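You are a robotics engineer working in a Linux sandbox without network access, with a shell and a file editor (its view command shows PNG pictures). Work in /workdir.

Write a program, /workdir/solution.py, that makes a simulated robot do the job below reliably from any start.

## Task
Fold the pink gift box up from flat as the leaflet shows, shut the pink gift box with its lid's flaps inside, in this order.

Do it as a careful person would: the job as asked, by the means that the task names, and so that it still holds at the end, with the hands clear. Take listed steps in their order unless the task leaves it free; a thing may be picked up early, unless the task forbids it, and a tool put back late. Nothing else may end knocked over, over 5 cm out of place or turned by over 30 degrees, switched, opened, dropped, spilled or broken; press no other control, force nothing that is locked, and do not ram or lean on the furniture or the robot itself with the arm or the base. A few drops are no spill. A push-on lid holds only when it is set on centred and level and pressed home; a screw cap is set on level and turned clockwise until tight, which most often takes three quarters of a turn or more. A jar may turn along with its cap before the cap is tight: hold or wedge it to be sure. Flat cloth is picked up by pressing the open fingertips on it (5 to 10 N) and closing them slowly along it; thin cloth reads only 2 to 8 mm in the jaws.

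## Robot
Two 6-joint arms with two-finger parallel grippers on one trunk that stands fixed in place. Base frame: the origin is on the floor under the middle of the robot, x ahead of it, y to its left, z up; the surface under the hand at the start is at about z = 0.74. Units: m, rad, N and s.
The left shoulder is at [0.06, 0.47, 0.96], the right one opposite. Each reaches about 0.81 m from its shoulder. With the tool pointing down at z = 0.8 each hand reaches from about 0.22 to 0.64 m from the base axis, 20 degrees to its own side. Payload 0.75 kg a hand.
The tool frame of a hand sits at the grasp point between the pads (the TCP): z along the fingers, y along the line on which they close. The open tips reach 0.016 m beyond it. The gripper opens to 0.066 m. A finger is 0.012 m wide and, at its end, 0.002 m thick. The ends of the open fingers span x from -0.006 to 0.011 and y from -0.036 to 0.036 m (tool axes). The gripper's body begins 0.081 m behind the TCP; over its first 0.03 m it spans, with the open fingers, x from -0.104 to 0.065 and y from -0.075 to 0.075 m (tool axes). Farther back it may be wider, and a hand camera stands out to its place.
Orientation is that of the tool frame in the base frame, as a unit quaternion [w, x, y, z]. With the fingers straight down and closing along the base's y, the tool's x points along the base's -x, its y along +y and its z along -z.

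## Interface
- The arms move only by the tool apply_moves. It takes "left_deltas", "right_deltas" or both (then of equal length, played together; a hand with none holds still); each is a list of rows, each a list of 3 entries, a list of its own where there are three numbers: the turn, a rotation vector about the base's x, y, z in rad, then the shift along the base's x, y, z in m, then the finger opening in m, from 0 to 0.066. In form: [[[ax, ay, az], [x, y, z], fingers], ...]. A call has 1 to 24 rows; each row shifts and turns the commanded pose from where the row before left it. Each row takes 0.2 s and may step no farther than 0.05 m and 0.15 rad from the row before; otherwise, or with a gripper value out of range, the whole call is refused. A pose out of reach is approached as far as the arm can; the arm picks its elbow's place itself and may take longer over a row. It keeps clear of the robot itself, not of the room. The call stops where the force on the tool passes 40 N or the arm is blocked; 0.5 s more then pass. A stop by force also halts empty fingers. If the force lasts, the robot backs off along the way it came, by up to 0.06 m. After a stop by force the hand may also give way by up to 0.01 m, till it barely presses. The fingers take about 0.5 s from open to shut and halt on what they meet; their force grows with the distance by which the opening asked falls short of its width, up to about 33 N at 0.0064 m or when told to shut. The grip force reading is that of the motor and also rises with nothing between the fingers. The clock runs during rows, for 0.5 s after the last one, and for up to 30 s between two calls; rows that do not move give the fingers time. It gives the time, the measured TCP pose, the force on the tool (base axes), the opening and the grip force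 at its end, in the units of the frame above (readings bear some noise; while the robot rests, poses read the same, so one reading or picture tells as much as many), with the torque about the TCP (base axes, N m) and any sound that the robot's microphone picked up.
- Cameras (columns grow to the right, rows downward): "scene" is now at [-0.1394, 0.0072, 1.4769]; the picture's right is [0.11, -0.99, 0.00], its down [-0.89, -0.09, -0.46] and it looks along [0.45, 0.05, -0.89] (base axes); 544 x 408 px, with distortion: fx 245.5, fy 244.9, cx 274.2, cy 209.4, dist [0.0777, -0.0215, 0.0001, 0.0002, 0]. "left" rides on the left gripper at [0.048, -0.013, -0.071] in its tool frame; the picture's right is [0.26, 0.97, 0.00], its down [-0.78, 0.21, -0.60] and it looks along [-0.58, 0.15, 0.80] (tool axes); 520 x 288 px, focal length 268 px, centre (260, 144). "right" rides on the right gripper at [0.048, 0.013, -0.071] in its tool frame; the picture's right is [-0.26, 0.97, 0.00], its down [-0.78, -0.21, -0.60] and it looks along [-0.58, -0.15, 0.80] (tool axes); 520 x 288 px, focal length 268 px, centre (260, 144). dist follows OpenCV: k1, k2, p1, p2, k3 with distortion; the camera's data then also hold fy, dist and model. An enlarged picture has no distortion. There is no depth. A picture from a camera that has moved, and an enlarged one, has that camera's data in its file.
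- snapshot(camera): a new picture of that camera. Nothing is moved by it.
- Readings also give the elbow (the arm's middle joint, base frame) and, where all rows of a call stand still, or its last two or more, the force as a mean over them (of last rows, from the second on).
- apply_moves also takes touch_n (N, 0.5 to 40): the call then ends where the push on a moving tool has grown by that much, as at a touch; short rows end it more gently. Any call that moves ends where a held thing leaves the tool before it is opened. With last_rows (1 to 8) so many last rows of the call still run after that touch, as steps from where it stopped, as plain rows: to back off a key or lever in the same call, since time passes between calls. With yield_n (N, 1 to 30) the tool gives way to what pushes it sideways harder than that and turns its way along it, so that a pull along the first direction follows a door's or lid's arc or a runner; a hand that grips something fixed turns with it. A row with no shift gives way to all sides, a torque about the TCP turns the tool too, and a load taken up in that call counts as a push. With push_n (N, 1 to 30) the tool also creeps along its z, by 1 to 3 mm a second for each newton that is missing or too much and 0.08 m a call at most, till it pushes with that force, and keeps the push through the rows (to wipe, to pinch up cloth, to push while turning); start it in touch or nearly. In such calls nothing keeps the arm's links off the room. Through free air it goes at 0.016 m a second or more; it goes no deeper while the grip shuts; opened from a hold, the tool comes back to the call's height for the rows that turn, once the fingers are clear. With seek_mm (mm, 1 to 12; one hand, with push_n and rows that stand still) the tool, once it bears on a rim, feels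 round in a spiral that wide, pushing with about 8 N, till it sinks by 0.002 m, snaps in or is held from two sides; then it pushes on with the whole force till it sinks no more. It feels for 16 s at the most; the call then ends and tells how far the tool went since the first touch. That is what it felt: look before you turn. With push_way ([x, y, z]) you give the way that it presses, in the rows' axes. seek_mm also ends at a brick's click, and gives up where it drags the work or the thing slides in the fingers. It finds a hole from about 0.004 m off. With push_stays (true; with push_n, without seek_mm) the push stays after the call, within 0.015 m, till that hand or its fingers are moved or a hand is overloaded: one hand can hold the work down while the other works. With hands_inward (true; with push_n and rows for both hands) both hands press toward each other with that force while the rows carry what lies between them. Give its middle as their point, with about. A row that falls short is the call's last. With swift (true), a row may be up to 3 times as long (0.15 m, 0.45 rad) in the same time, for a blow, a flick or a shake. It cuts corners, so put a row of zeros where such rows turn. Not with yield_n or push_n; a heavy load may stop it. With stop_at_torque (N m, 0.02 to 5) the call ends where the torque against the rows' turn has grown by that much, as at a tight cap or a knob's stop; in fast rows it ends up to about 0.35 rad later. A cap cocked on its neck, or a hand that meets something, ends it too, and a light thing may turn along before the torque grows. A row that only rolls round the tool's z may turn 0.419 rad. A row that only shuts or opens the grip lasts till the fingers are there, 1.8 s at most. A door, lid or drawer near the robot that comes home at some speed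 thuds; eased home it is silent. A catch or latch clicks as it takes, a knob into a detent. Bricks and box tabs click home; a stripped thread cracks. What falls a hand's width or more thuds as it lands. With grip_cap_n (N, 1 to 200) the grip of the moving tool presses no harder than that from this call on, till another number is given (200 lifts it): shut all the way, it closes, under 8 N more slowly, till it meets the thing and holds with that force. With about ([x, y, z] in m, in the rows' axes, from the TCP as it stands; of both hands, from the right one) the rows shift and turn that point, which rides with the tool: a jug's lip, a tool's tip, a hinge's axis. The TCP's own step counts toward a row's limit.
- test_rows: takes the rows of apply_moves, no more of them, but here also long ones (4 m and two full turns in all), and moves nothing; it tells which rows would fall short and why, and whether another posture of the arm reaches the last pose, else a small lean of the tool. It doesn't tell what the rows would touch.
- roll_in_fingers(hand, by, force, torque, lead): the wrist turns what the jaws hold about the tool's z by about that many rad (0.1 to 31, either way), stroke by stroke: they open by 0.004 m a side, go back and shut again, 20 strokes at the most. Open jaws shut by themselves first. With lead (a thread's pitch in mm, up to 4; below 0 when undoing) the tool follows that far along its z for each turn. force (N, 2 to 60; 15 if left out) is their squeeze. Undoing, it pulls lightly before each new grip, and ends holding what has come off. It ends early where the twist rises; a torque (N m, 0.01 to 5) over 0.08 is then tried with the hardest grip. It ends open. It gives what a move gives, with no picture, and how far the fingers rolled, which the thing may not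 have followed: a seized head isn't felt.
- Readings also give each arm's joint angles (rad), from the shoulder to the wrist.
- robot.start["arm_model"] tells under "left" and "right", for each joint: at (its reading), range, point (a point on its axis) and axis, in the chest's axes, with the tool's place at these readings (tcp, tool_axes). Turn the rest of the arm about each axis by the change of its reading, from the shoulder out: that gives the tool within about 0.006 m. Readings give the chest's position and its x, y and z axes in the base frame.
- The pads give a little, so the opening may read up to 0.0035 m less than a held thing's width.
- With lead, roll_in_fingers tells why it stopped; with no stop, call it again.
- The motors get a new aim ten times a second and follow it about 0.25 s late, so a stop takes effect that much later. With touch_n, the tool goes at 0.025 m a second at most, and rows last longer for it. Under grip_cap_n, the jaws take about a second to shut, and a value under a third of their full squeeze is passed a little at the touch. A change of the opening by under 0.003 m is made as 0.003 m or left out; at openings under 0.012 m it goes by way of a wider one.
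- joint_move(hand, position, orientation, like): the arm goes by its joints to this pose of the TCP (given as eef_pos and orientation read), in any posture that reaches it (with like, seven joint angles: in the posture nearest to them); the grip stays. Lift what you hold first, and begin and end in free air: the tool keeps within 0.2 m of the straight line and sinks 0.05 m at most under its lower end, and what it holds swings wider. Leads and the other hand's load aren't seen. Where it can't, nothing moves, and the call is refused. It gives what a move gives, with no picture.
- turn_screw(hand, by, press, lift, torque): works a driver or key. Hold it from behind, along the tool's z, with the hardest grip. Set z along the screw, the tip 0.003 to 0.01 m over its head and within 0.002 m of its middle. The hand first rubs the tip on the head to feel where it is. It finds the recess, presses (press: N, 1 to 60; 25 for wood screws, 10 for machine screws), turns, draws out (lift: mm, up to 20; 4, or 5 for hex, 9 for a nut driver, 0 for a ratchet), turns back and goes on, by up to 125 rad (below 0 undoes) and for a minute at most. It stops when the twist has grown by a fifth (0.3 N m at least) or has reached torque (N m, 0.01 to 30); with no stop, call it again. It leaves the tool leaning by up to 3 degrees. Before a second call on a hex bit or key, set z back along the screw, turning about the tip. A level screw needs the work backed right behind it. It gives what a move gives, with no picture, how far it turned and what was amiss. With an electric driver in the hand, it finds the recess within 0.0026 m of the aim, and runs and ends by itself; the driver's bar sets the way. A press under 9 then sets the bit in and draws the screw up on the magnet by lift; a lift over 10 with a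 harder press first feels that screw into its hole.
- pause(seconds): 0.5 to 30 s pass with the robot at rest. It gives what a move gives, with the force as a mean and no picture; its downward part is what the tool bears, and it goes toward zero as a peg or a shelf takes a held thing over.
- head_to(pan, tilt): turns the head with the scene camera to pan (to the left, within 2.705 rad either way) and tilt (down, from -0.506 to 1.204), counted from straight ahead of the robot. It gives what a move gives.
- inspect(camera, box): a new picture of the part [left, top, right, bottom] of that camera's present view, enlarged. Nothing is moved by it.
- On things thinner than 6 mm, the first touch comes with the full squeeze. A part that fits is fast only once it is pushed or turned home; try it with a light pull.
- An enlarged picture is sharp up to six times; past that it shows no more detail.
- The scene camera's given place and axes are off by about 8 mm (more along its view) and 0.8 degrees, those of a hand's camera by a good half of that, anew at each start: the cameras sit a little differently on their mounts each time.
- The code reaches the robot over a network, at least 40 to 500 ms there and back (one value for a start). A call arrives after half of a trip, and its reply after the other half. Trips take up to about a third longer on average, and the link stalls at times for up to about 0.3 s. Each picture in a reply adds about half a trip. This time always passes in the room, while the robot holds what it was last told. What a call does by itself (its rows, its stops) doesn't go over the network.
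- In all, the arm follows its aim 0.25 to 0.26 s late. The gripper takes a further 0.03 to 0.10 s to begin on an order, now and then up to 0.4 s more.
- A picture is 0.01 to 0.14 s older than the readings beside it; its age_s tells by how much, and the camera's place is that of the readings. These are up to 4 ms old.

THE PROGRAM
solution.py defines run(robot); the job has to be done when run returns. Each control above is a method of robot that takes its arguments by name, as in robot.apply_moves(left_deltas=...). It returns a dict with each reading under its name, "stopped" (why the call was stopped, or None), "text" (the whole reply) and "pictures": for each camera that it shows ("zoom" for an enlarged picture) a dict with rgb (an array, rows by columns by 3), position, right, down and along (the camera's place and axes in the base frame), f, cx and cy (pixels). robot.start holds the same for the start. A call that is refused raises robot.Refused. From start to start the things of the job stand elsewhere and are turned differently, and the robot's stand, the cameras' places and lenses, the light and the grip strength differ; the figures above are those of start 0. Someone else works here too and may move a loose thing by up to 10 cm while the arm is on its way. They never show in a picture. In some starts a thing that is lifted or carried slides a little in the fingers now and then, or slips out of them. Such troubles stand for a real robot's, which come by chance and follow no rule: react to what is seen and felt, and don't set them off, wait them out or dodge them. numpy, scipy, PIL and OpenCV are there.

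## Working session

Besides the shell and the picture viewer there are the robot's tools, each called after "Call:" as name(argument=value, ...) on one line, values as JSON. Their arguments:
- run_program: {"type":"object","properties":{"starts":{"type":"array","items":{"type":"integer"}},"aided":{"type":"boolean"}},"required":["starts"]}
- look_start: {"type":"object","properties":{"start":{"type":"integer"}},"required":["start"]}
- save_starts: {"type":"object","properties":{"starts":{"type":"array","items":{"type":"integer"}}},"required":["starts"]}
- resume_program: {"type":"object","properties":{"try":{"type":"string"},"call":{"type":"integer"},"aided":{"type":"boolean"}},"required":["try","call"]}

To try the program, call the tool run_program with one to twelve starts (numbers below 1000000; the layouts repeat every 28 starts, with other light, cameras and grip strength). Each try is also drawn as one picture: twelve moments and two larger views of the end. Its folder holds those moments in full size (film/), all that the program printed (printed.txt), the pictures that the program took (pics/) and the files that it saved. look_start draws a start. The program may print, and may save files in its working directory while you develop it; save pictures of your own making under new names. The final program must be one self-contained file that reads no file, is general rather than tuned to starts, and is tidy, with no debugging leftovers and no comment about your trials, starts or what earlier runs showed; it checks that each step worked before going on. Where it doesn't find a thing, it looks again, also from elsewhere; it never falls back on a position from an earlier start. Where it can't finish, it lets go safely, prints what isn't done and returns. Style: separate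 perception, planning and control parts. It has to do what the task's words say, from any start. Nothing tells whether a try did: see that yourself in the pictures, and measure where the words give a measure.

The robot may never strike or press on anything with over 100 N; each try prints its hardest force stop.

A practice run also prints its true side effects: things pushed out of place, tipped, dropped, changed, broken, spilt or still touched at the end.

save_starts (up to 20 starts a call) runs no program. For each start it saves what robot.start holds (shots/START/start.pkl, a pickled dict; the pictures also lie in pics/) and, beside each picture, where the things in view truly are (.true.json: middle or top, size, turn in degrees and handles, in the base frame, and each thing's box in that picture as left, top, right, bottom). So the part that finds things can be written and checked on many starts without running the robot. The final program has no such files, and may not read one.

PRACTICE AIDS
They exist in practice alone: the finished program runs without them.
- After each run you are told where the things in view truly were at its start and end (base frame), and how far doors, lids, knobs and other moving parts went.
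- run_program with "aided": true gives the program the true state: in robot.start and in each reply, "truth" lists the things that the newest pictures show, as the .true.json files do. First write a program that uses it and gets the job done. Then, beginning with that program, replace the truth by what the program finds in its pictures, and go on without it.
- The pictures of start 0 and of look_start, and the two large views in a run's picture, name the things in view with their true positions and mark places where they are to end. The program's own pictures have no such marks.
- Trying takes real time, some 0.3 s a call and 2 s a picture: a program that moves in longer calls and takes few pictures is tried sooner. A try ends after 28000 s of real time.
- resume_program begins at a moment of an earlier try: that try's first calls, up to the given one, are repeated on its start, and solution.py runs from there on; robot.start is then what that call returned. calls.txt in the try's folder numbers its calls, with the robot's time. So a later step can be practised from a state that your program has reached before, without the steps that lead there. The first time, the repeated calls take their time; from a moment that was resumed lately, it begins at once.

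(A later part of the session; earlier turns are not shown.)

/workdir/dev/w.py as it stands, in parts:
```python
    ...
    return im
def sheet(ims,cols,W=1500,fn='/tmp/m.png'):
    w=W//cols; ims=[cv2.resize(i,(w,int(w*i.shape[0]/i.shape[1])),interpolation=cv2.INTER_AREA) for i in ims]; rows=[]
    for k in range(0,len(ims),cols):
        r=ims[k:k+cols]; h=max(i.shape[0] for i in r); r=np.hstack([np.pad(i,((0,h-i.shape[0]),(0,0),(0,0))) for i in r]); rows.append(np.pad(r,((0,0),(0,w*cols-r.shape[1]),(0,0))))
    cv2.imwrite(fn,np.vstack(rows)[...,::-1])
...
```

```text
truly, at the start (base frame, m): pink gift box middle [0.472, -0.006, 0.741], turned -13.0 degrees; pink gift box left back ear middle [0.385, 0.115, 0.741], turned to 0.0 degrees (shut 90.0, open 0.0); pink gift box left side middle [0.362, 0.021, 0.741], turned to 0.0 degrees (shut 90.0, open 0.0); pink gift box left lid wing middle [0.417, 0.207, 0.741], turned to 0.0 degrees (shut 90.0, open 0.0); pink gift box back wall middle [0.495, 0.09, 0.741], turned to -0.0 degrees (shut 90.0, open 0.0); pink gift box left front ear middle [0.339, -0.077, 0.741], turned to 0.0 degrees (shut 90.0, open 0.0); pink gift box lid middle [0.517, 0.18, 0.741], turned to 0.0 degrees (shut 90.0, open 0.0); pink gift box inner wall middle [0.438, -0.149, 0.741], turned to 0.0 degrees (shut 90.0, open 0.0); pink gift box wall top middle [0.444, -0.125, 0.741], turned to -0.0 degrees (shut 90.0, open 0.0); pink gift box front wall middle [0.449, -0.101, 0.741], turned to -0.0 degrees (shut 90.0, open 0.0); pink gift box lid flap middle [0.537, 0.267, 0.741], turned to 0.0 degrees (shut 90.0, open 0.0); pink gift box right back ear middle [0.605, 0.063, 0.741], turned to 0.0 degrees (shut 90.0, open 0.0); pink gift box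 right side middle [0.582, -0.032, 0.741], turned to 0.0 degrees (shut 90.0, open 0.0); pink gift box right lid wing middle [0.618, 0.159, 0.741], turned to 0.0 degrees (shut 90.0, open 0.0); pink gift box right front ear middle [0.559, -0.129, 0.741], turned to -0.0 degrees (shut 90.0, open 0.0)
truly, at the end (base frame, m): pink gift box middle [0.416, 0.002, 0.741], turned 0.0 degrees; pink gift box wall top middle [0.415, -0.072, 0.784], turned to 91.6 degrees (shut 90.0, open 0.0); pink gift box front wall middle [0.415, -0.075, 0.763], turned to 89.3 degrees (shut 90.0, open 0.0); pink gift box inner wall middle [0.415, -0.068, 0.763], turned to 87.5 degrees (shut 90.0, open 0.0); pink gift box lid flap middle [0.415, -0.063, 0.763], turned to 85.2 degrees (shut 90.0, open 0.0); pink gift box back wall middle [0.416, 0.08, 0.763], turned to 87.2 degrees (shut 90.0, open 0.0); pink gift box left back ear middle [0.349, 0.076, 0.763], turned to 89.4 degrees (shut 90.0, open 0.0); pink gift box lid middle [0.416, 0.009, 0.783], turned to 94.3 degrees (shut 90.0, open 0.0); pink gift box left side middle [0.324, 0.003, 0.763], turned to 89.4 degrees (shut 90.0, open 0.0); pink gift box left lid wing middle [0.331, 0.007, 0.766], turned to 98.6 degrees (shut 90.0, open 0.0); pink gift box right lid wing middle [0.5, 0.006, 0.766], turned to 98.8 degrees (shut 90.0, open 0.0); pink gift box right side middle [0.507, 0.001, 0.763], turned to 89.4 degrees (shut 90.0, open 0.0); blue vent cap middle [0.495, 0.56, 0.748], turned -90.0 degrees; refill bottle middle [0.585, 0.56, 0.767], turned -90.0 degrees; leaflet middle [0.741, 0.02, 0.873], turned -90.0 degrees
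truly, parts that move: pink gift box left back ear turns from 90 (shut) to 0 (open) degrees: 0 at the start, 0 to 150 on the way, 89.4 at the end; pink gift box left side turns from 90 (shut) to 0 (open) degrees: 0 at the start, 0 to 134 on the way, 89.4 at the end; pink gift box left lid wing turns from 90 (shut) to 0 (open) degrees: 0 at the start, -1.4 to 172 on the way, 98.6 at the end; pink gift box back wall turns from 90 (shut) to 0 (open) degrees: -0 at the start, -1.5 to 90.6 on the way, 87.2 at the end; pink gift box left front ear turns from 90 (shut) to 0 (open) degrees: 0 at the start, -0.2 to 152.8 on the way, 89.5 at the end; pink gift box lid turns from 90 (shut) to 0 (open) degrees: 0 at the start, -1.8 to 94.3 on the way, 94.3 at the end; pink gift box inner wall turns from 90 (shut) to 0 (open) degrees: 0 at the start, 0 to 111.1 on the way, 87.5 at the end; pink gift box wall top turns from 90 (shut) to 0 (open) degrees: -0 at the start, -0.3 to 98 on the way, 91.6 at the end
Done: the box is folded up and its lid is shut.

start 121: the program ran to its end; ended at 1324 s after 654 calls; force stops 0; side effects: none; picture: runs/098_start121/film.png
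truly, at the start (base frame, m): pink gift box middle [0.452, -0.016, 0.741], turned -9.0 degrees; pink gift box inner wall middle [0.43, -0.162, 0.741], turned to 0.0 degrees (shut 90.0, open 0.0); pink gift box wall top middle [0.433, -0.138, 0.741], turned to -0.0 degrees (shut 90.0, open 0.0); pink gift box left back ear middle [0.355, 0.097, 0.741], turned to 0.0 degrees (shut 90.0, open 0.0); pink gift box front wall middle [0.437, -0.113, 0.741], turned to -0.0 degrees (shut 90.0, open 0.0); pink gift box left front ear middle [0.325, -0.098, 0.741], turned to 0.0 degrees (shut 90.0, open 0.0); pink gift box left lid wing middle [0.379, 0.191, 0.741], turned to 0.0 degrees (shut 90.0, open 0.0); pink gift box left side middle [0.34, 0.001, 0.741], turned to 0.0 degrees (shut 90.0, open 0.0); pink gift box back wall middle [0.466, 0.081, 0.741], turned to -0.0 degrees (shut 90.0, open 0.0); pink gift box lid middle [0.48, 0.173, 0.741], turned to 0.0 degrees (shut 90.0, open 0.0); pink gift box right front ear middle [0.548, -0.132, 0.741], turned to -0.0 degrees (shut 90.0, open 0.0); pink gift box lid flap middle [0.494, 0.261, 0.741], turned to 0.0 degrees (shut 90.0, open 0.0); pink gift box right side middle [0.564, -0.033, 0.741], turned to 0.0 degrees (shut 90.0, open 0.0); pink gift box right back ear middle [0.578, 0.064, 0.741], turned to 0.0 degrees (shut 90.0, open 0.0); pink gift box right lid wing middle [0.583, 0.16, 0.741], turned to 0.0 degrees (shut 90.0, open 0.0); leaflet middle [0.741, 0.02, 0.873], turned -90.0 degrees
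truly, at the end (base frame, m): pink gift box middle [0.414, 0.001, 0.741], turned 0.0 degrees; pink gift box wall top middle [0.414, -0.072, 0.784], turned to 93.1 degrees (shut 90.0, open 0.0); pink gift box front wall middle [0.414, -0.075, 0.763], turned to 89.3 degrees (shut 90.0, open 0.0); pink gift box inner wall middle [0.414, -0.068, 0.763], turned to 86.0 degrees (shut 90.0, open 0.0); pink gift box lid flap middle [0.414, -0.064, 0.764], turned to 85.4 degrees (shut 90.0, open 0.0); pink gift box back wall middle [0.415, 0.079, 0.763], turned to 87.2 degrees (shut 90.0, open 0.0); pink gift box left back ear middle [0.348, 0.075, 0.763], turned to 89.3 degrees (shut 90.0, open 0.0); pink gift box lid middle [0.415, 0.008, 0.783], turned to 94.1 degrees (shut 90.0, open 0.0); pink gift box left side middle [0.323, 0.002, 0.763], turned to 89.5 degrees (shut 90.0, open 0.0); pink gift box left lid wing middle [0.33, 0.006, 0.767], turned to 98.7 degrees (shut 90.0, open 0.0); pink gift box right lid wing middle [0.499, 0.006, 0.767], turned to 99.5 degrees (shut 90.0, open 0.0); pink gift box right side middle [0.506, 0.001, 0.763], turned to 89.5 degrees (shut 90.0, open 0.0); blue vent cap middle [0.495, 0.56, 0.748], turned -90.0 degrees; refill bottle middle [0.585, 0.56, 0.767], turned -90.0 degrees; leaflet middle [0.741, 0.02, 0.873], turned -90.0 degrees
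truly, parts that move: pink gift box inner wall turns from 90 (shut) to 0 (open) degrees: 0 at the start, 0 to 111.3 on the way, 86 at the end; pink gift box wall top turns from 90 (shut) to 0 (open) degrees: -0 at the start, -0.3 to 98.6 on the way, 93.1 at the end; pink gift box left back ear turns from 90 (shut) to 0 (open) degrees: 0 at the start, 0 to 151.8 on the way, 89.3 at the end; pink gift box front wall turns from 90 (shut) to 0 (open) degrees: -0 at the start, -1 to 91.5 on the way, 89.3 at the end; pink gift box left front ear turns from 90 (shut) to 0 (open) degrees: 0 at the start, -0.1 to 153.2 on the way, 89.5 at the end; pink gift box left lid wing turns from 90 (shut) to 0 (open) degrees: 0 at the start, -1.5 to 172 on the way, 98.7 at the end; pink gift box left side turns from 90 (shut) to 0 (open) degrees: 0 at the start, 0 to 133.5 on the way, 89.5 at the end; pink gift box back wall turns from 90 (shut) to 0 (open) degrees: -0 at the start, -1.5 to 90.6 on the way, 87.2 at the end
While rolling the front wall in: the front wall does not close.
While shutting the lid: a pose is out of reach.
Done: the box is folded up and its lid is shut.

start 122: the program ran to its end; ended at 1127 s after 613 calls; force stops 0; side effects: none; picture: runs/098_start122/film.png
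truly, at the start (base frame, m): pink gift box middle [0.463, -0.047, 0.741], turned 21.0 degrees; pink gift box left lid wing middle [0.298, 0.098, 0.741], turned to 0.0 degrees (shut 90.0, open 0.0); pink gift box left front ear middle [0.393, -0.181, 0.741], turned to -0.0 degrees (shut 90.0, open 0.0); pink gift box lid middle [0.396, 0.132, 0.741], turned to 0.0 degrees (shut 90.0, open 0.0); pink gift box left back ear middle [0.323, 0.005, 0.741], turned to 0.0 degrees (shut 90.0, open 0.0); pink gift box back wall middle [0.429, 0.045, 0.741], turned to -0.0 degrees (shut 90.0, open 0.0); pink gift box lid flap middle [0.364, 0.215, 0.741], turned to 0.0 degrees (shut 90.0, open 0.0); pink gift box inner wall middle [0.515, -0.185, 0.741], turned to 0.0 degrees (shut 90.0, open 0.0); pink gift box wall top middle [0.507, -0.162, 0.741], turned to 0.0 degrees (shut 90.0, open 0.0); pink gift box front wall middle [0.498, -0.139, 0.741], turned to -0.0 degrees (shut 90.0, open 0.0); pink gift box left side middle [0.357, -0.087, 0.741], turned to 0.0 degrees (shut 90.0, open 0.0); pink gift box right lid wing middle [0.491, 0.171, 0.741], turned to 0.0 degrees (shut 90.0, open 0.0); pink gift box right back ear middle [0.534, 0.084, 0.741], turned to 0.0 degrees (shut 90.0, open 0.0); pink gift box right side middle [0.569, -0.007, 0.741], turned to 0.0 degrees (shut 90.0, open 0.0); pink gift box right front ear middle [0.604, -0.101, 0.741], turned to 0.0 degrees (shut 90.0, open 0.0); leaflet middle [0.744, 0.035, 0.873], turned -92.0 degrees
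truly, at the end (base frame, m): pink gift box middle [0.41, 0.006, 0.741], turned -3.0 degrees; pink gift box wall top middle [0.406, -0.068, 0.784], turned to 92.2 degrees (shut 90.0, open 0.0); pink gift box front wall middle [0.406, -0.071, 0.763], turned to 89.3 degrees (shut 90.0, open 0.0); pink gift box inner wall middle [0.406, -0.064, 0.763], turned to 86.9 degrees (shut 90.0, open 0.0); pink gift box lid flap middle [0.407, -0.06, 0.765], turned to 85.7 degrees (shut 90.0, open 0.0); pink gift box left back ear middle [0.347, 0.082, 0.763], turned to 89.3 degrees (shut 90.0, open 0.0); pink gift box back wall middle [0.414, 0.083, 0.763], turned to 87.2 degrees (shut 90.0, open 0.0); pink gift box lid middle [0.41, 0.013, 0.783], turned to 93.8 degrees (shut 90.0, open 0.0); pink gift box left lid wing middle [0.326, 0.014, 0.767], turned to 98.5 degrees (shut 90.0, open 0.0); pink gift box left side middle [0.318, 0.01, 0.763], turned to 89.3 degrees (shut 90.0, open 0.0); pink gift box right lid wing middle [0.495, 0.006, 0.767], turned to 98.8 degrees (shut 90.0, open 0.0); pink gift box right side middle [0.502, 0.001, 0.763], turned to 89.3 degrees (shut 90.0, open 0.0); blue vent cap middle [0.495, 0.56, 0.748], turned -90.0 degrees; refill bottle middle [0.585, 0.56, 0.767], turned -90.0 degrees; leaflet middle [0.744, 0.035, 0.873], turned -92.0 degrees
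truly, parts that move: pink gift box left lid wing turns from 90 (shut) to 0 (open) degrees: 0 at the start, -1.5 to 172 on the way, 98.5 at the end; pink gift box left front ear turns from 90 (shut) to 0 (open) degrees: -0 at the start, -0.3 to 152.1 on the way, 89.5 at the end; pink gift box lid turns from 90 (shut) to 0 (open) degrees: 0 at the start, -1.6 to 93.8 on the way, 93.8 at the end; pink gift box left back ear turns from 90 (shut) to 0 (open) degrees: 0 at the start, 0 to 153.3 on the way, 89.3 at the end; pink gift box back wall turns from 90 (shut) to 0 (open) degrees: -0 at the start, -2 to 90.6 on the way, 87.2 at the end; pink gift box lid flap turns from 90 (shut) to 0 (open) degrees: 0 at the start, 0 to 118.1 on the way, 85.7 at the end; pink gift box inner wall turns from 90 (shut) to 0 (open) degrees: 0 at the start, 0 to 111 on the way, 86.9 at the end; pink gift box wall top turns from 90 (shut) to 0 (open) degrees: 0 at the start, -0.2 to 98.4 on the way, 92.2 at the end
Done: the box is folded up and its lid is shut.

start 123: the program ran to its end; ended at 1231 s after 593 calls; force stops 0; side effects: none; picture: runs/098_start123/film.png
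truly, at the start (base frame, m): pink gift box middle [0.431, -0.038, 0.741], turned 9.0 degrees; pink gift box left front ear middle [0.335, -0.155, 0.741], turned to -0.0 degrees (shut 90.0, open 0.0); pink gift box wall top middle [0.45, -0.16, 0.741], turned to -0.0 degrees (shut 90.0, open 0.0); pink gift box inner wall middle [0.454, -0.184, 0.741], turned to 0.0 degrees (shut 90.0, open 0.0); pink gift box front wall middle [0.446, -0.136, 0.741], turned to -0.0 degrees (shut 90.0, open 0.0); pink gift box left side middle [0.319, -0.056, 0.741], turned to 0.0 degrees (shut 90.0, open 0.0); pink gift box left lid wing middle [0.299, 0.137, 0.741], turned to 0.0 degrees (shut 90.0, open 0.0); pink gift box left back ear middle [0.304, 0.041, 0.741], turned to 0.0 degrees (shut 90.0, open 0.0); pink gift box right front ear middle [0.558, -0.12, 0.741], turned to -0.0 degrees (shut 90.0, open 0.0); pink gift box lid middle [0.401, 0.151, 0.741], turned to 0.0 degrees (shut 90.0, open 0.0); pink gift box back wall middle [0.416, 0.059, 0.741], turned to -0.0 degrees (shut 90.0, open 0.0); pink gift box right side middle [0.543, -0.021, 0.741], turned to 0.0 degrees (shut 90.0, open 0.0); pink gift box lid flap middle [0.388, 0.238, 0.741], turned to 0.0 degrees (shut 90.0, open 0.0); pink gift box right back ear middle [0.527, 0.075, 0.741], turned to 0.0 degrees (shut 90.0, open 0.0); pink gift box right lid wing middle [0.503, 0.169, 0.741], turned to 0.0 degrees (shut 90.0, open 0.0); leaflet middle [0.698, 0.027, 0.873], turned -90.0 degrees
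truly, at the end (base frame, m): pink gift box middle [0.406, 0.008, 0.741], turned 0.0 degrees; pink gift box wall top middle [0.407, -0.066, 0.784], turned to 91.3 degrees (shut 90.0, open 0.0); pink gift box front wall middle [0.407, -0.069, 0.763], turned to 89.3 degrees (shut 90.0, open 0.0); pink gift box inner wall middle [0.407, -0.062, 0.763], turned to 87.8 degrees (shut 90.0, open 0.0); pink gift box lid flap middle [0.407, -0.057, 0.763], turned to 85.2 degrees (shut 90.0, open 0.0); pink gift box back wall middle [0.406, 0.085, 0.763], turned to 87.2 degrees (shut 90.0, open 0.0); pink gift box left back ear middle [0.339, 0.081, 0.763], turned to 89.3 degrees (shut 90.0, open 0.0); pink gift box lid middle [0.406, 0.015, 0.782], turned to 94.4 degrees (shut 90.0, open 0.0); pink gift box left side middle [0.315, 0.007, 0.763], turned to 89.4 degrees (shut 90.0, open 0.0); pink gift box left lid wing middle [0.322, 0.012, 0.766], turned to 99.1 degrees (shut 90.0, open 0.0); pink gift box right lid wing middle [0.491, 0.013, 0.766], turned to 99.8 degrees (shut 90.0, open 0.0); pink gift box right side middle [0.498, 0.008, 0.763], turned to 89.4 degrees (shut 90.0, open 0.0); blue vent cap middle [0.445, 0.56, 0.748], turned -90.0 degrees; refill bottle middle [0.535, 0.56, 0.767], turned -90.0 degrees; leaflet middle [0.698, 0.027, 0.873], turned -90.0 degrees
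truly, parts that move: pink gift box left front ear turns from 90 (shut) to 0 (open) degrees: -0 at the start, -0.1 to 151.6 on the way, 89.5 at the end; pink gift box wall top turns from 90 (shut) to 0 (open) degrees: -0 at the start, -0.4 to 98.7 on the way, 91.3 at the end; pink gift box inner wall turns from 90 (shut) to 0 (open) degrees: 0 at the start, 0 to 110.3 on the way, 87.8 at the end; pink gift box front wall turns from 90 (shut) to 0 (open) degrees: -0 at the start, -0.9 to 91.6 on the way, 89.3 at the end; pink gift box left side turns from 90 (shut) to 0 (open) degrees: 0 at the start, 0 to 133.6 on the way, 89.4 at the end; pink gift box left lid wing turns from 90 (shut) to 0 (open) degrees: 0 at the start, -0.4 to 172 on the way, 99.1 at the end; pink gift box left back ear turns from 90 (shut) to 0 (open) degrees: 0 at the start, 0 to 151.3 on the way, 89.3 at the end; pink gift box right front ear turns from 90 (shut) to 0 (open) degrees: -0 at the start, -1.1 to 148.8 on the way, 89.5 at the end
Done: the box is folded up and its lid is shut.
```

View /workdir/runs/098_start112/film.png

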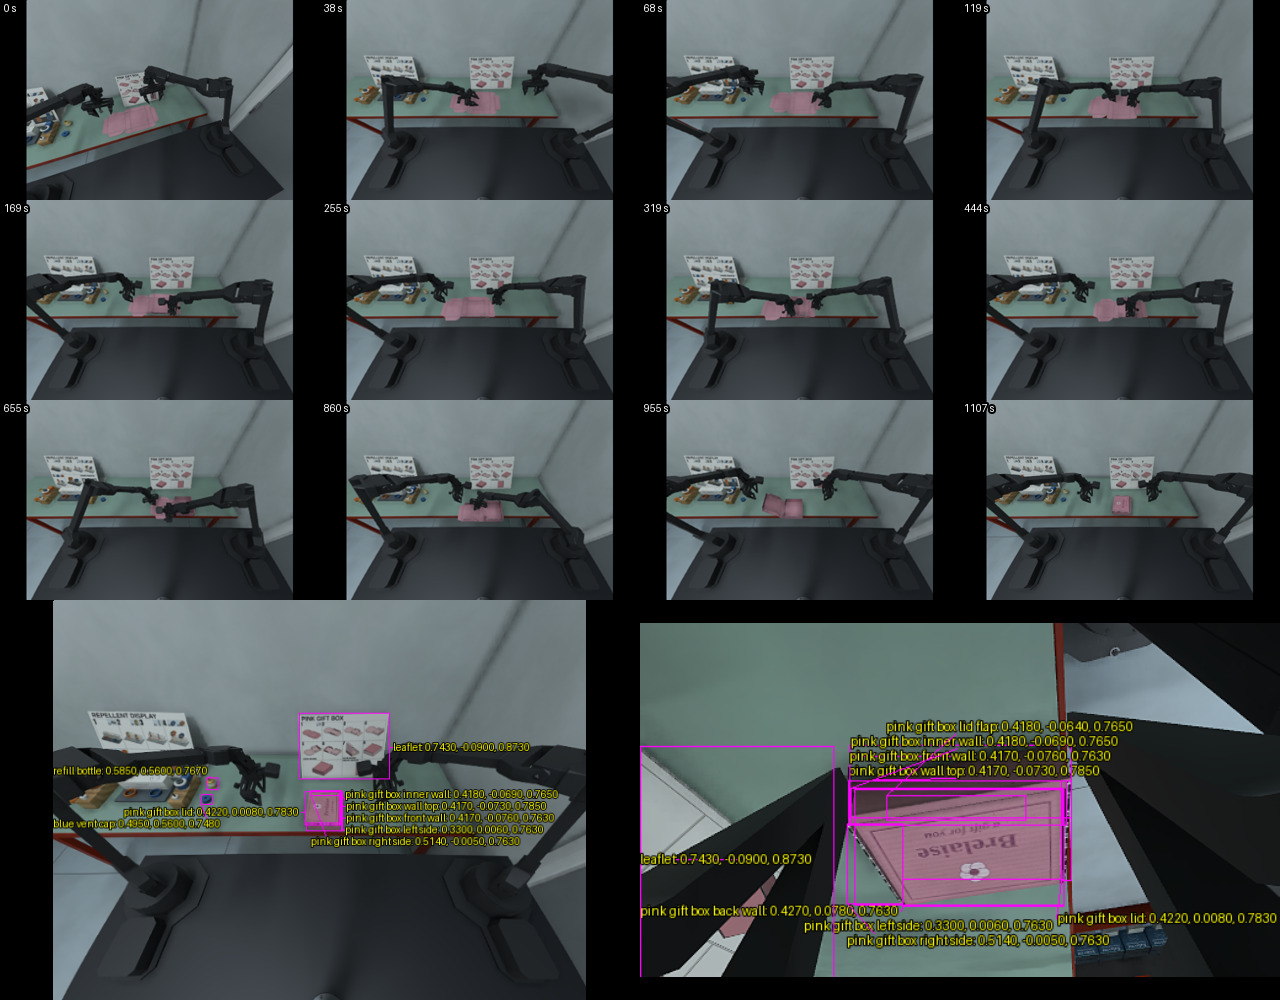

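```bash
cd /workdir; ls runs/098_start112 runs/098_start112/film; ls runs/098_start112/pics | wc -l; grep -v "apply_moves$\|inspect$\|snapshot$\|joint_move$" runs/098_start112/calls.txt | head -20; cat runs/098_start112/printed.txt
```

```text
runs/098_start112:
calls.txt
film
film.png
pics
printed.txt
solution.py

runs/098_start112/film:
00_0s.png
01_38s.png
02_68s.png
03_119s.png
04_169s.png
05_255s.png
06_319s.png
07_444s.png
08_655s.png
09_860s.png
10_955s.png
11_1107s.png
290
4 5.5 s head_to
5 6.6 s pause
Done: the box is folded up and its lid is shut.
```

```bash
cd /workdir; cat > dev/ends.py <<'E'
import sys,glob,cv2,numpy as np,os
run=int(sys.argv[1]); tiles=[]
for d in sorted(glob.glob(f'/workdir/runs/{run:03d}_start*')):
    f=sorted(glob.glob(d+'/pics/*_zoom.png'))[-1]; im=cv2.imread(f); h,w=im.shape[:2]; s=min(400/w,330/h)
    im=cv2.resize(im,None,fx=s,fy=s,interpolation=cv2.INTER_AREA); t=np.zeros((330,400,3),np.uint8); t[:im.shape[0],:im.shape[1]]=im
    cv2.putText(t,d.split('start')[1]+' '+os.path.basename(f)[:3],(5,20),0,0.6,(0,255,255),2); tiles.append(t)
while len(tiles)%4: tiles.append(np.zeros_like(tiles[0]))
cv2.imwrite('/tmp/m.png',np.vstack([np.hstack(tiles[i:i+4]) for i in range(0,len(tiles),4)]))
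E
python3 dev/ends.py 98; ls runs/098_start112/pics | tail -8; ls runs/098_start112/pics | head -8
```

```text
594_zoom.json
594_zoom.png
607_zoom.json
607_zoom.png
608_left.json
608_left.png
609_right.json
609_right.png
000_left.json
000_left.png
000_right.json
000_right.png
000_scene.json
000_scene.png
007_scene.json
007_scene.png
```

View /tmp/m.png

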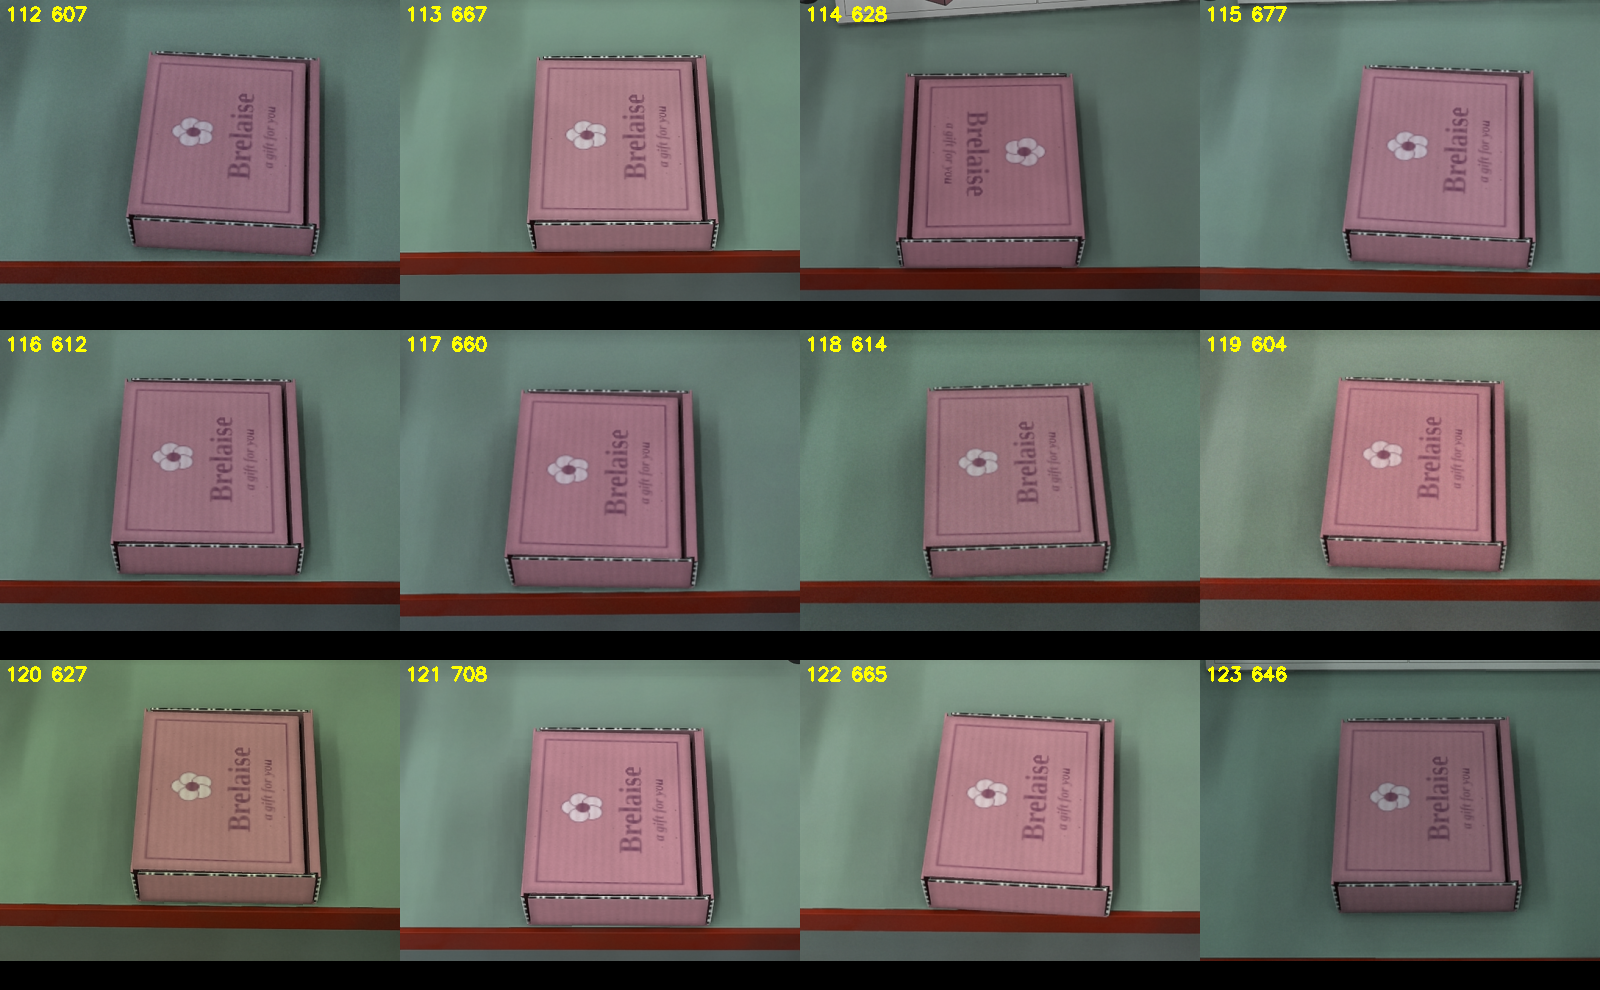

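```bash
cd /workdir; sed -n 328,436p src/e_job.py; grep -n "stop\|force" runs/098_start113/calls.txt | head; sed -n 440,500p runs/098_start113/calls.txt | tr '\n' ';'
```

```text
class Pair(namedtuple('Pair', 'crease middle apart at_edge inside')):
    """A near and a far panel, and the two places for the box at which they are folded."""

    def spot(self, flank):
        """The near panel is folded by the hand at the front, the far one by that at the lid's end."""
        return self.crease(flank, self.middle + flank * self.apart, flank)


SIDES = Pair(side_crease, 0, 50, Station(100, 5, leeway=17), Station(70, 55))
WINGS = Pair(wing_crease, 203, 27, Station(88, -195, leeway=17, spot=176), Station(66, -160))
FLAP_STATION = Station(36, -90, leeway=0, spot=LID_END + FLAP)
FRONT_STATION, BACK_STATION, LID_STATION = Station(98, -42), Station(62, 78), Station(98, 20)


class Job(Bench):
    """The leaflet's steps. Card springs back, so each panel is bent well past where it has to stay."""

    @property
    def locked(self):
        return self.motion.clicks >= 2

    def take(self, hand, crease, holder):
        """Get a panel into the jaws and upright; while it is scooped up, the other hand holds the card at holder."""
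        start = self.folds[crease.name]
        self.expect({crease.name: start})
        if start > 58:
            self.grip_from_above(hand, crease, start)
        else:
            beside, rising, closing = scoop_way(crease, max(start, 0))
            self.hold_down(-hand, self.pressing_pose(-hand, *holder, flank=NEAR if crease.out[0] > 0 else FAR))
            self.dip_beside(hand, beside)
            self.go(hand, rising[0].shifted(crease.out), step=6)
            self.push(hand, -crease.out * 4)
            self.push(-hand, crease.out * 2.4 - UP * 13)
            self.go(hand, *rising, step=7)
            self.push(hand, -crease.out * 2)
            self.shut_on_card(hand, *closing)
            self.push(hand, ZERO)
            self.push(-hand, -UP * 13)
        self.go(hand, crease.grip(90))
        if start <= 58:
            self.ease_off(-hand)

    def bend(self, hand, crease, top):
        """Bend the gripped panel over, and let it go where it will come to rest."""
        rest = 0.65 * (top - 18.5)
        self.go(hand, *[crease.grip(angle).raised(2) for angle in np.linspace(90, top, 4)[1:]], dwell=8)
        self.go(hand, *[crease.grip(angle).raised(1) for angle in np.linspace(top, rest + 4, 4)[1:]])
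        self.expect({crease.name: rest})
        self.let_go(hand)

    def best_slant(self, hand, crease, slants=SLANTS, extra=lambda crease: []):
        """A way to work at a crease in which the arm can scoop the panel up and bend it."""
        start = np.clip(self.folds[crease.name], 0, 58)

        def plan(option):
            beside, rising, _ = scoop_way(option, start)
            return [beside, beside.raised(50), *rising[::3], *map(option.grip, (90, 105, 120, 135)), *extra(option)]

        while crease.rake > 8 and trunk_room(self.arms[hand], plan(crease)[0].carried(self.place)) < 4:
            crease = crease._replace(rake=crease.rake - 2)
        return self.choose(hand, crease.slants(slants), plan)

    def start_pair(self, pair):
        """Lift the near panel at the table's edge, crack the far crease by hoisting it, and fold the near one."""
        self.bring(pair.at_edge)
        hand = FRONT
        near = self.best_slant(hand, pair.spot(NEAR), extra=lambda crease: hoist_way(crease, 56))
        far = pair.crease(FAR, pair.middle + 0.8 * pair.apart, -hand)
        self.take(hand, near, (15, pair.middle + 50))
        self.expect({near.name: 90})
        self.hold_down(-hand, self.pressing_pose(-hand, *far.at((0.6 * far.width, 0))[:2]), 12)
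        self.expect({'far wing': 10, far.name: 24})
        way = hoist_way(near, 56)
        self.go(hand, *way[1:], step=20, dwell=8)
        self.push(-hand, ZERO)
        pose = self.pose(-hand)
        self.go(-hand, pose.shifted((5, 0, 20)), pose.shifted((10, 30, 80)), free=True)
        self.stand_back(pair.middle, -hand)
        self.go(hand, *way[-2::-1], step=20)
        self.bend(hand, near, 135)

    def fold_up(self, pair, flank):
        hand, crease = flank, pair.spot(flank)
        flat = flank == NEAR and self.folds[crease.name] < 20
        self.bring(pair.at_edge if flank == NEAR else pair.inside, slack=1.5 if flat else 3)
        crease = self.best_slant(hand, crease)
        self.take(hand, crease, (-15 * flank, pair.middle - flank * 50))
        self.stand_back(pair.middle, -hand)
        self.bend(hand, crease, 135)

    def fold_ear(self, flank, end):
        self.bring(Station(70, 48 * end), slack=3)
        name = f'{FLANKS[flank]} {ENDS[end]} ear'
        start = self.folds[name]
        angles = np.linspace(start, 155, 9)
        flip = self.choose(end, (-1, 1), lambda option: [ear_grip(flank, end, start, option).raised(50)] + [
            ear_grip(flank, end, angle, option) for angle in angles])
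        grip = ear_grip(flank, end, start, flip)
        top = unfold(self.folds)[name]((flank * 124, end * (EAR_Y + 34), MID))
        aside = (top - grip.tip) * [1, 1, 0]
        self.hold_down(-end, wall_top() if self.locked else self.pressing_pose(-end, 0, -end * 145))
        self.expect({name: start})
        self.come(end, grip.opened(50).shifted(aside), above=32)
        self.shut_on_card(end, grip.opened(25).shifted(aside / 2), grip)
        self.go(end, *[ear_grip(flank, end, angle, flip).raised(4) for angle in angles], swing=7.5, dwell=8)
        self.go(end, *[ear_grip(flank, end, angle, flip).raised(2) for angle in (130, 105, 85)], swing=8)
        self.expect({name: 84})
        self.let_go(end, 30)
440 896.0 s snapshot;441 902.3 s apply_moves;442 904.1 s apply_moves;443 904.4 s inspect;444 906.1 s apply_moves;445 907.9 s apply_moves;446 910.1 s apply_moves;447 912.3 s apply_moves;448 912.5 s inspect;449 914.5 s apply_moves;450 914.7 s inspect;451 916.8 s apply_moves;452 917.1 s inspect;453 919.0 s apply_moves;454 919.3 s inspect;455 921.0 s apply_moves;456 922.2 s apply_moves;457 924.9 s apply_moves;458 925.1 s inspect;459 930.0 s apply_moves;460 930.2 s inspect;461 932.0 s apply_moves;462 933.2 s apply_moves;463 934.6 s apply_moves;464 938.6 s apply_moves;465 938.9 s inspect;466 940.6 s apply_moves;467 941.6 s apply_moves;468 943.5 s apply_moves;469 944.8 s apply_moves;470 946.2 s apply_moves;471 947.6 s apply_moves;472 949.0 s apply_moves;473 950.0 s apply_moves;474 951.1 s joint_move;475 952.0 s joint_move;476 956.1 s apply_moves;477 956.4 s inspect;478 957.1 s snapshot;479 957.5 s snapshot;480 964.7 s apply_moves;481 966.7 s apply_moves;482 967.0 s inspect;483 968.8 s apply_moves;484 970.7 s apply_moves;485 972.9 s apply_moves;486 974.4 s apply_moves;487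 974.7 s inspect;488 976.5 s apply_moves;489 977.6 s apply_moves;490 980.2 s apply_moves;491 980.5 s inspect;492 985.3 s apply_moves;493 985.5 s inspect;494 987.3 s apply_moves;495 988.5 s apply_moves;496 989.8 s apply_moves;497 993.9 s apply_moves;498 994.2 s inspect;499 996.0 s apply_moves;500 997.0 s apply_moves;
```

```bash
cd /workdir; cat src/c_planning.py
```

```text
# ======================================================================== planning

LID, FRONT = 1, -1  # the two ends of the box, and the hands that work at them
NEAR, FAR = -1, 1
FLANKS = {NEAR: 'near', FAR: 'far'}
ENDS = {FRONT: 'front', LID: 'back'}
RAKE = {NEAR: 18, FAR: 5}
SLANTS = range(0, 51, 5)
DOWN = np.diag([-1.0, 1.0, -1.0])
MID = CARD / 2
SHUT_WALL = 87  # the back wall's angle once the lid's wings have hooked in behind the ears
SPRUNG = 70  # a bend at the front wall's top that shows it has been rolled in before


class Pose(namedtuple('Pose', 'tip axes opening')):
    """A hand: the point midway between its fingertips, the tool's axes and the jaws' opening."""

    def shifted(self, by):
        return self._replace(tip=self.tip + by)

    def raised(self, by):
        return self.shifted(UP * by)

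    def opened(self, opening):
        return self._replace(opening=opening)

    def carried(self, frame):
        return Pose(frame(self.tip), frame.axes @ self.axes * [1, frame.handedness, 1], self.opening)

    @property
    def lowest(self):
        """The height of the lower fingertip."""
        return self.tip[2] - abs(self.axes[2, 1]) * self.opening / 2

    @property
    def tool(self):
        return Frame(self.tip - self.axes @ TIP, self.axes)


def lean(toward, tilt, roll=0):
    """Tool axes: the fingers lean by tilt from straight down toward a heading; unrolled, the jaws are level."""
    return turn(UP, toward) @ turn(EY, -tilt) @ DOWN @ turn(UP, roll)


def finger_at(point, axes, opening, way):
    """The pose that has, of the two fingertips, the one farther along this way at the point."""
    return Pose(point - np.sign(axes[:, 1] @ way) * axes[:, 1] * opening / 2, axes, opening)


def resting_on(point, axes, overlap=0):
    """Shut fingers whose lower edge rests on a point, so far behind their tips."""
    downward = -np.sign(round(axes[2, 0], 3)) * axes[:, 0]
    return Pose(point + axes[:, 2] * overlap - downward * (TIP_HALF_WIDTH + 0.1 * overlap), axes, 0.0)


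def trunk_room(arm, pose):
    return tool_frame(arm.hand, joints_for(arm.hand, pose.tool) - arm.offsets)(HAND_BODY)[:, 0].min() - TRUNK


def elbow_room(arm, poses):
    """The least margin, over these poses, from the joints' limits, a straight wrist, the table and the trunk."""
    joints, room = None, np.inf
    for pose in poses:
        joints = joints_for(arm.hand, pose.tool, joints)
        room = min(room, 2 * (67 - joints[1]), joints[2] - 29, joints[4] - 10, 115 - joints[4],
                   160 - abs(joints[3]), 160 - abs(joints[5]),
                   pose.tool(HAND_BODY)[:, 2].min() - TABLE_Z - 12, trunk_room(arm, pose) + 3)
    return room


def first_in_reach(arm, place, options, plan):
    """The first option whose planned poses leave the arm room enough, else the one that leaves most."""
    best = []
    for option in options:
        best.append((elbow_room(arm, [pose.carried(place) for pose in plan(option)]), option))
        if best[-1][0] > 6:
            break
    return max(best, key=lambda entry: entry[0])[1]


def on_edge(toward, tilt, flank=FAR):
    """Leaning tool axes with one finger above the other, and the long side of the hand's body toward a flank."""
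    return min((lean(toward, tilt, roll) for roll in (90, -90)), key=lambda axes: flank * axes[0, 0])


def leans(toward, tilt, flank):
    """Tool axes for a pressing hand, the wished-for ones first; with a flank, on edge toward it."""
    options = [(swing, other) for swing in range(-40, 41, 10) for other in range(15, 51, 5)]
    return [on_edge(toward + swing, other, flank) if flank else lean(toward + swing, other)
            for swing, other in sorted(options, key=lambda option: abs(option[0]) / 2 + abs(option[1] - tilt))]


def polar(radius, angle, behind=0.0):
    """In a crease's cross-section (outward, up): a point of a panel at this angle, or so far behind it."""
    return np.array([radius * cos(angle) + behind * sin(angle), radius * sin(angle) - behind * cos(angle)])


class Crease(namedtuple('Crease', 'name hinge out width toward slant rake', defaults=(0, 0, 18))):
    """A spot on a crease at which a hand works, with its jaws across the crease.

    out: the way in which the panel lies when flat. The fingers lean along the crease, toward a
    heading, by slant. A tilt above zero tips the hand's body inward, over the box; to scoop the
    panel up, it is tipped outward by rake.
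    """

    def at(self, spot):
        return self.hinge + self.out * spot[0] + UP * spot[1]

    def axes(self, tilt):
        return turn(np.cross(self.out, UP), tilt) @ lean(self.toward, self.slant)

    def outer_finger(self, spot, tilt, opening):
        return finger_at(self.at(spot), self.axes(tilt), opening, self.out)

    def inner_finger(self, spot, tilt, opening=0.0):
        return finger_at(self.at(spot), self.axes(tilt), opening, -self.out)

    def behind_edge(self, angle, tilt, depth, gap, opening=OPEN):
        """The outer finger a gap outside the panel's edge, its tip so deep below that edge."""
        return self.outer_finger(polar(self.width, angle) + polar(-depth, 90 + tilt, MID + gap), tilt, opening)

    def grip(self, angle):
        return Pose(self.at(polar(18, angle)), self.axes(angle - 90), 0.0)

    def clamp(self, angle, pin=-42, depth=9):
        """The inner fingertip pins the card inside the crease; the outer finger holds the panel at this angle."""
        span = polar(self.width, angle, MID) - (pin, MID)
        opening = np.sqrt(max(span @ span - depth ** 2, 0))
        tilt = heading(span) - heading((opening, depth))
        if angle > 90 + tilt:
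            span = polar(self.width - depth, angle, MID) - (pin, MID)
            tilt, opening = heading(span), length(span)
        return self.inner_finger((pin, MID), tilt, min(opening - 2, OPEN))

    def slants(self, choices=SLANTS):
        return [self._replace(slant=slant) for slant in sorted(choices, key=lambda slant: abs(slant - self.slant))]


def side_crease(flank, y, hand):
    hinge = np.array([flank * HALF_X, y, MID])
    return Crease(FLANKS[flank] + ' side', hinge, flank * EX, 43.5, -90 * hand, 20, RAKE[flank])


def side_holds(flank, y, hand, slant=20):
    """Ways to hold an upright side wall; the more the hand leans, the higher it grips, to clear the box's end."""
    gap = EAR_Y - hand * y
    return [crease._replace(hinge=crease.at((0, np.clip(52 - gap * cos(crease.slant) / sin(crease.slant + 1), 0, 12))))
            for crease in side_crease(flank, y, hand)._replace(slant=slant).slants()]


def wing_crease(flank, y, hand):
    hinge = np.array([flank * LID_X, y, MID])
    return Crease(FLANKS[flank] + ' wing', hinge, flank * EX, 35.4, -90 * hand, 20, RAKE[flank])


def front_crease(x, y=-HALF_Y):
    return Crease('front wall', np.array([x, y, MID]), -EY, WALL)


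FLAP_CREASE = Crease('flap', np.array([-58, LID_END, MID]), EY, FLAP)


def scoop_way(crease, start):
    """The poses that scoop a panel up with the outer finger: beside it, raising it, and closing on it."""
    tilt, angles = -crease.rake, np.linspace(start, 70, 8)
    upright = 90 + 0.8 * tilt
    if start < 14:
        depths, gap = crease.rake * (0.89 - angles / 360), 3.7 + 0.35 * crease.rake
    else:
        depths, gap = np.full(8, min(crease.width * sin(start) - 4.5, 16)), 10
    return (crease.behind_edge(start, tilt, depths[0], gap),
            [crease.behind_edge(angle, tilt, depth, -2) for angle, depth in zip(angles, depths)],
            [crease.behind_edge(upright, upright - 90, 17, 0, opening) for opening in (OPEN, 50, 35, 20, 8)]
            + [crease.grip(upright)])


def hoist_way(crease, top):
    """Gripping a near panel, lift the card so that it tips over about the matching far crease."""
    span = 2 * abs(crease.hinge[0])
    return [crease.grip(90).shifted(span * np.array([1 - cos(angle), 0, sin(angle)]))
            for angle in np.linspace(0, top, 7)]


def ear_grip(flank, end, angle, flip):
    """The grip on an ear at this angle to its side wall, which is tipped outward a little as the ear goes round."""
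    along = np.array([-flank * sin(angle), end * cos(angle), 0])
    across = flip * np.array([flank * cos(angle), end * sin(angle), 0])
    tipped = turn(EY, flank * 9 * abs(sin(angle)) ** 0.7)
    return Pose(np.array([flank * HALF_X, end * EAR_Y, 0]) + tipped @ (UP * 22 + along * 34),
                tipped @ np.c_[np.cross(across, -UP), across, -UP], 0.0)


def front_push(crease, wall, bend, tilt, opening):
    """The inner fingertip behind the inner wall, for this angle of the front wall and this bend at its top."""
    return crease.inner_finger(polar(WALL, wall) + polar(35, wall + bend, MID), tilt, opening)


def front_way(crease, start, bend):
    """The poses that push the front wall upright, that bend its top over the ears, and that begin to roll it down.

    The inner finger pushes behind the inner wall; if that is bent away already, the outer one takes the front wall.
    """
    def outside(wall, tilt, opening):
        return crease.outer_finger(polar(30, wall, MID), tilt, opening)

    walls = np.linspace(start, 90, 4)
    if bend > SPRUNG:
        return ([outside(wall, -35, OPEN) for wall in walls], [outside(90, -35, 44), roll_over(crease, 34, 51, -27, 2)],
                [outside(92, -30, 42), outside(92, -10, 38), roll_over(crease, 32, 22, -6, -1)])
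    bend = max(bend, 0)
    return ([front_push(crease, wall, bend, -30, 55) for wall in walls],
            [front_push(crease, 90, angle, -27, 55) for angle in np.linspace(bend, 78, 4)[1:]]
            + [front_push(crease, 89, 80, -27, 55)],
            [roll_over(crease, 37, 33, -22, 6), roll_over(crease, 32, 22, -16, 2)])


def roll_over(crease, inward, up, tilt, gap):
    """The inner fingertip at a spot on the inner wall, the outer one a gap off the front wall."""
    return crease.inner_finger((-inward, up), tilt, min((inward + MID + gap) / cos(tilt), OPEN))


def wall_top():
    """Shut fingers that rest on the finished front wall."""
    return resting_on(np.array([0, -HALF_Y + 8, WALL + CARD]), lean(90, 50, 180), overlap=12)


def lid_point(wall, slope, along, above=MID):
    """A point over the lid's outer face; slope is the sum of the back wall's and the lid's angles."""
    y, z = polar(WALL, wall) + polar(along, slope, above)
    return np.array([0, HALF_Y + y, MID + z])


PROP = np.array([0, HALF_Y + MID, 27.5])


def under_lid(y, z):
    """The upper finger of the hand behind the box at this spot, the lower one clear of the table."""
    opening = np.clip((z - 58.5) * 2 / sin(70), 0, OPEN)
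    return finger_at(np.array([0, y, z]), on_edge(-90, 70), opening, UP)


def lid_prop(tilt):
    """The lower finger against the upright back wall; the less the tilt, the farther the upper one bends the lid."""
    return finger_at(PROP, on_edge(-90, tilt), OPEN, -UP)


def flap_pinch(wall, slope, flap, radius=25):
    """One fingertip on the lid close to its end, the other on the flap."""
    upper = lid_point(wall, slope, LID_LENGTH - 20)
    span = upper - lid_point(wall, slope, LID_LENGTH, 0) - np.r_[0, polar(radius, slope + flap, MID)]
    return finger_at(upper, on_edge(90, heading(span[1:])), min(length(span), OPEN), EY)


def lid_press(slope, tilt=5, opening=52):
    """One fingertip on the lid close to its end, the other beyond that end."""
    return finger_at(lid_point(SHUT_WALL, slope, LID_LENGTH - 20), on_edge(90, tilt), opening, EY)


def calibration_poses(hand):
    """Poses over the blank that tell the errors of an arm's joints apart."""
    side = SIDE[hand]
    return [Pose(np.array([x, side * y, TABLE_Z + z]), lean(-side * toward, tilt, side * roll), OPEN)
            for x, y, z, toward, tilt, roll in ((370, 170, 90, 0, 0, 0), (450, 130, 80, 0, -25, 0),
                                                (500, 70, 90, 90, 30, 0), (400, 120, 90, 90, 0, 0),
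                                                (390, 20, 90, 90, 40, 0), (380, 100, 90, 90, 30, 90),
                                                (400, 30, 110, 90, 50, 180), (370, 130, 120, 90, 60, 100))]
```

```bash
cd /workdir; dev/mk; tail -3 solution.py
```

```text
    except Stop: pass
    except Exception: spy.say(traceback.format_exc())
    finally: spy.say('end t=%.0f'%spy.t); pickle.dump(spy.log,open('log.pkl','wb'))
```

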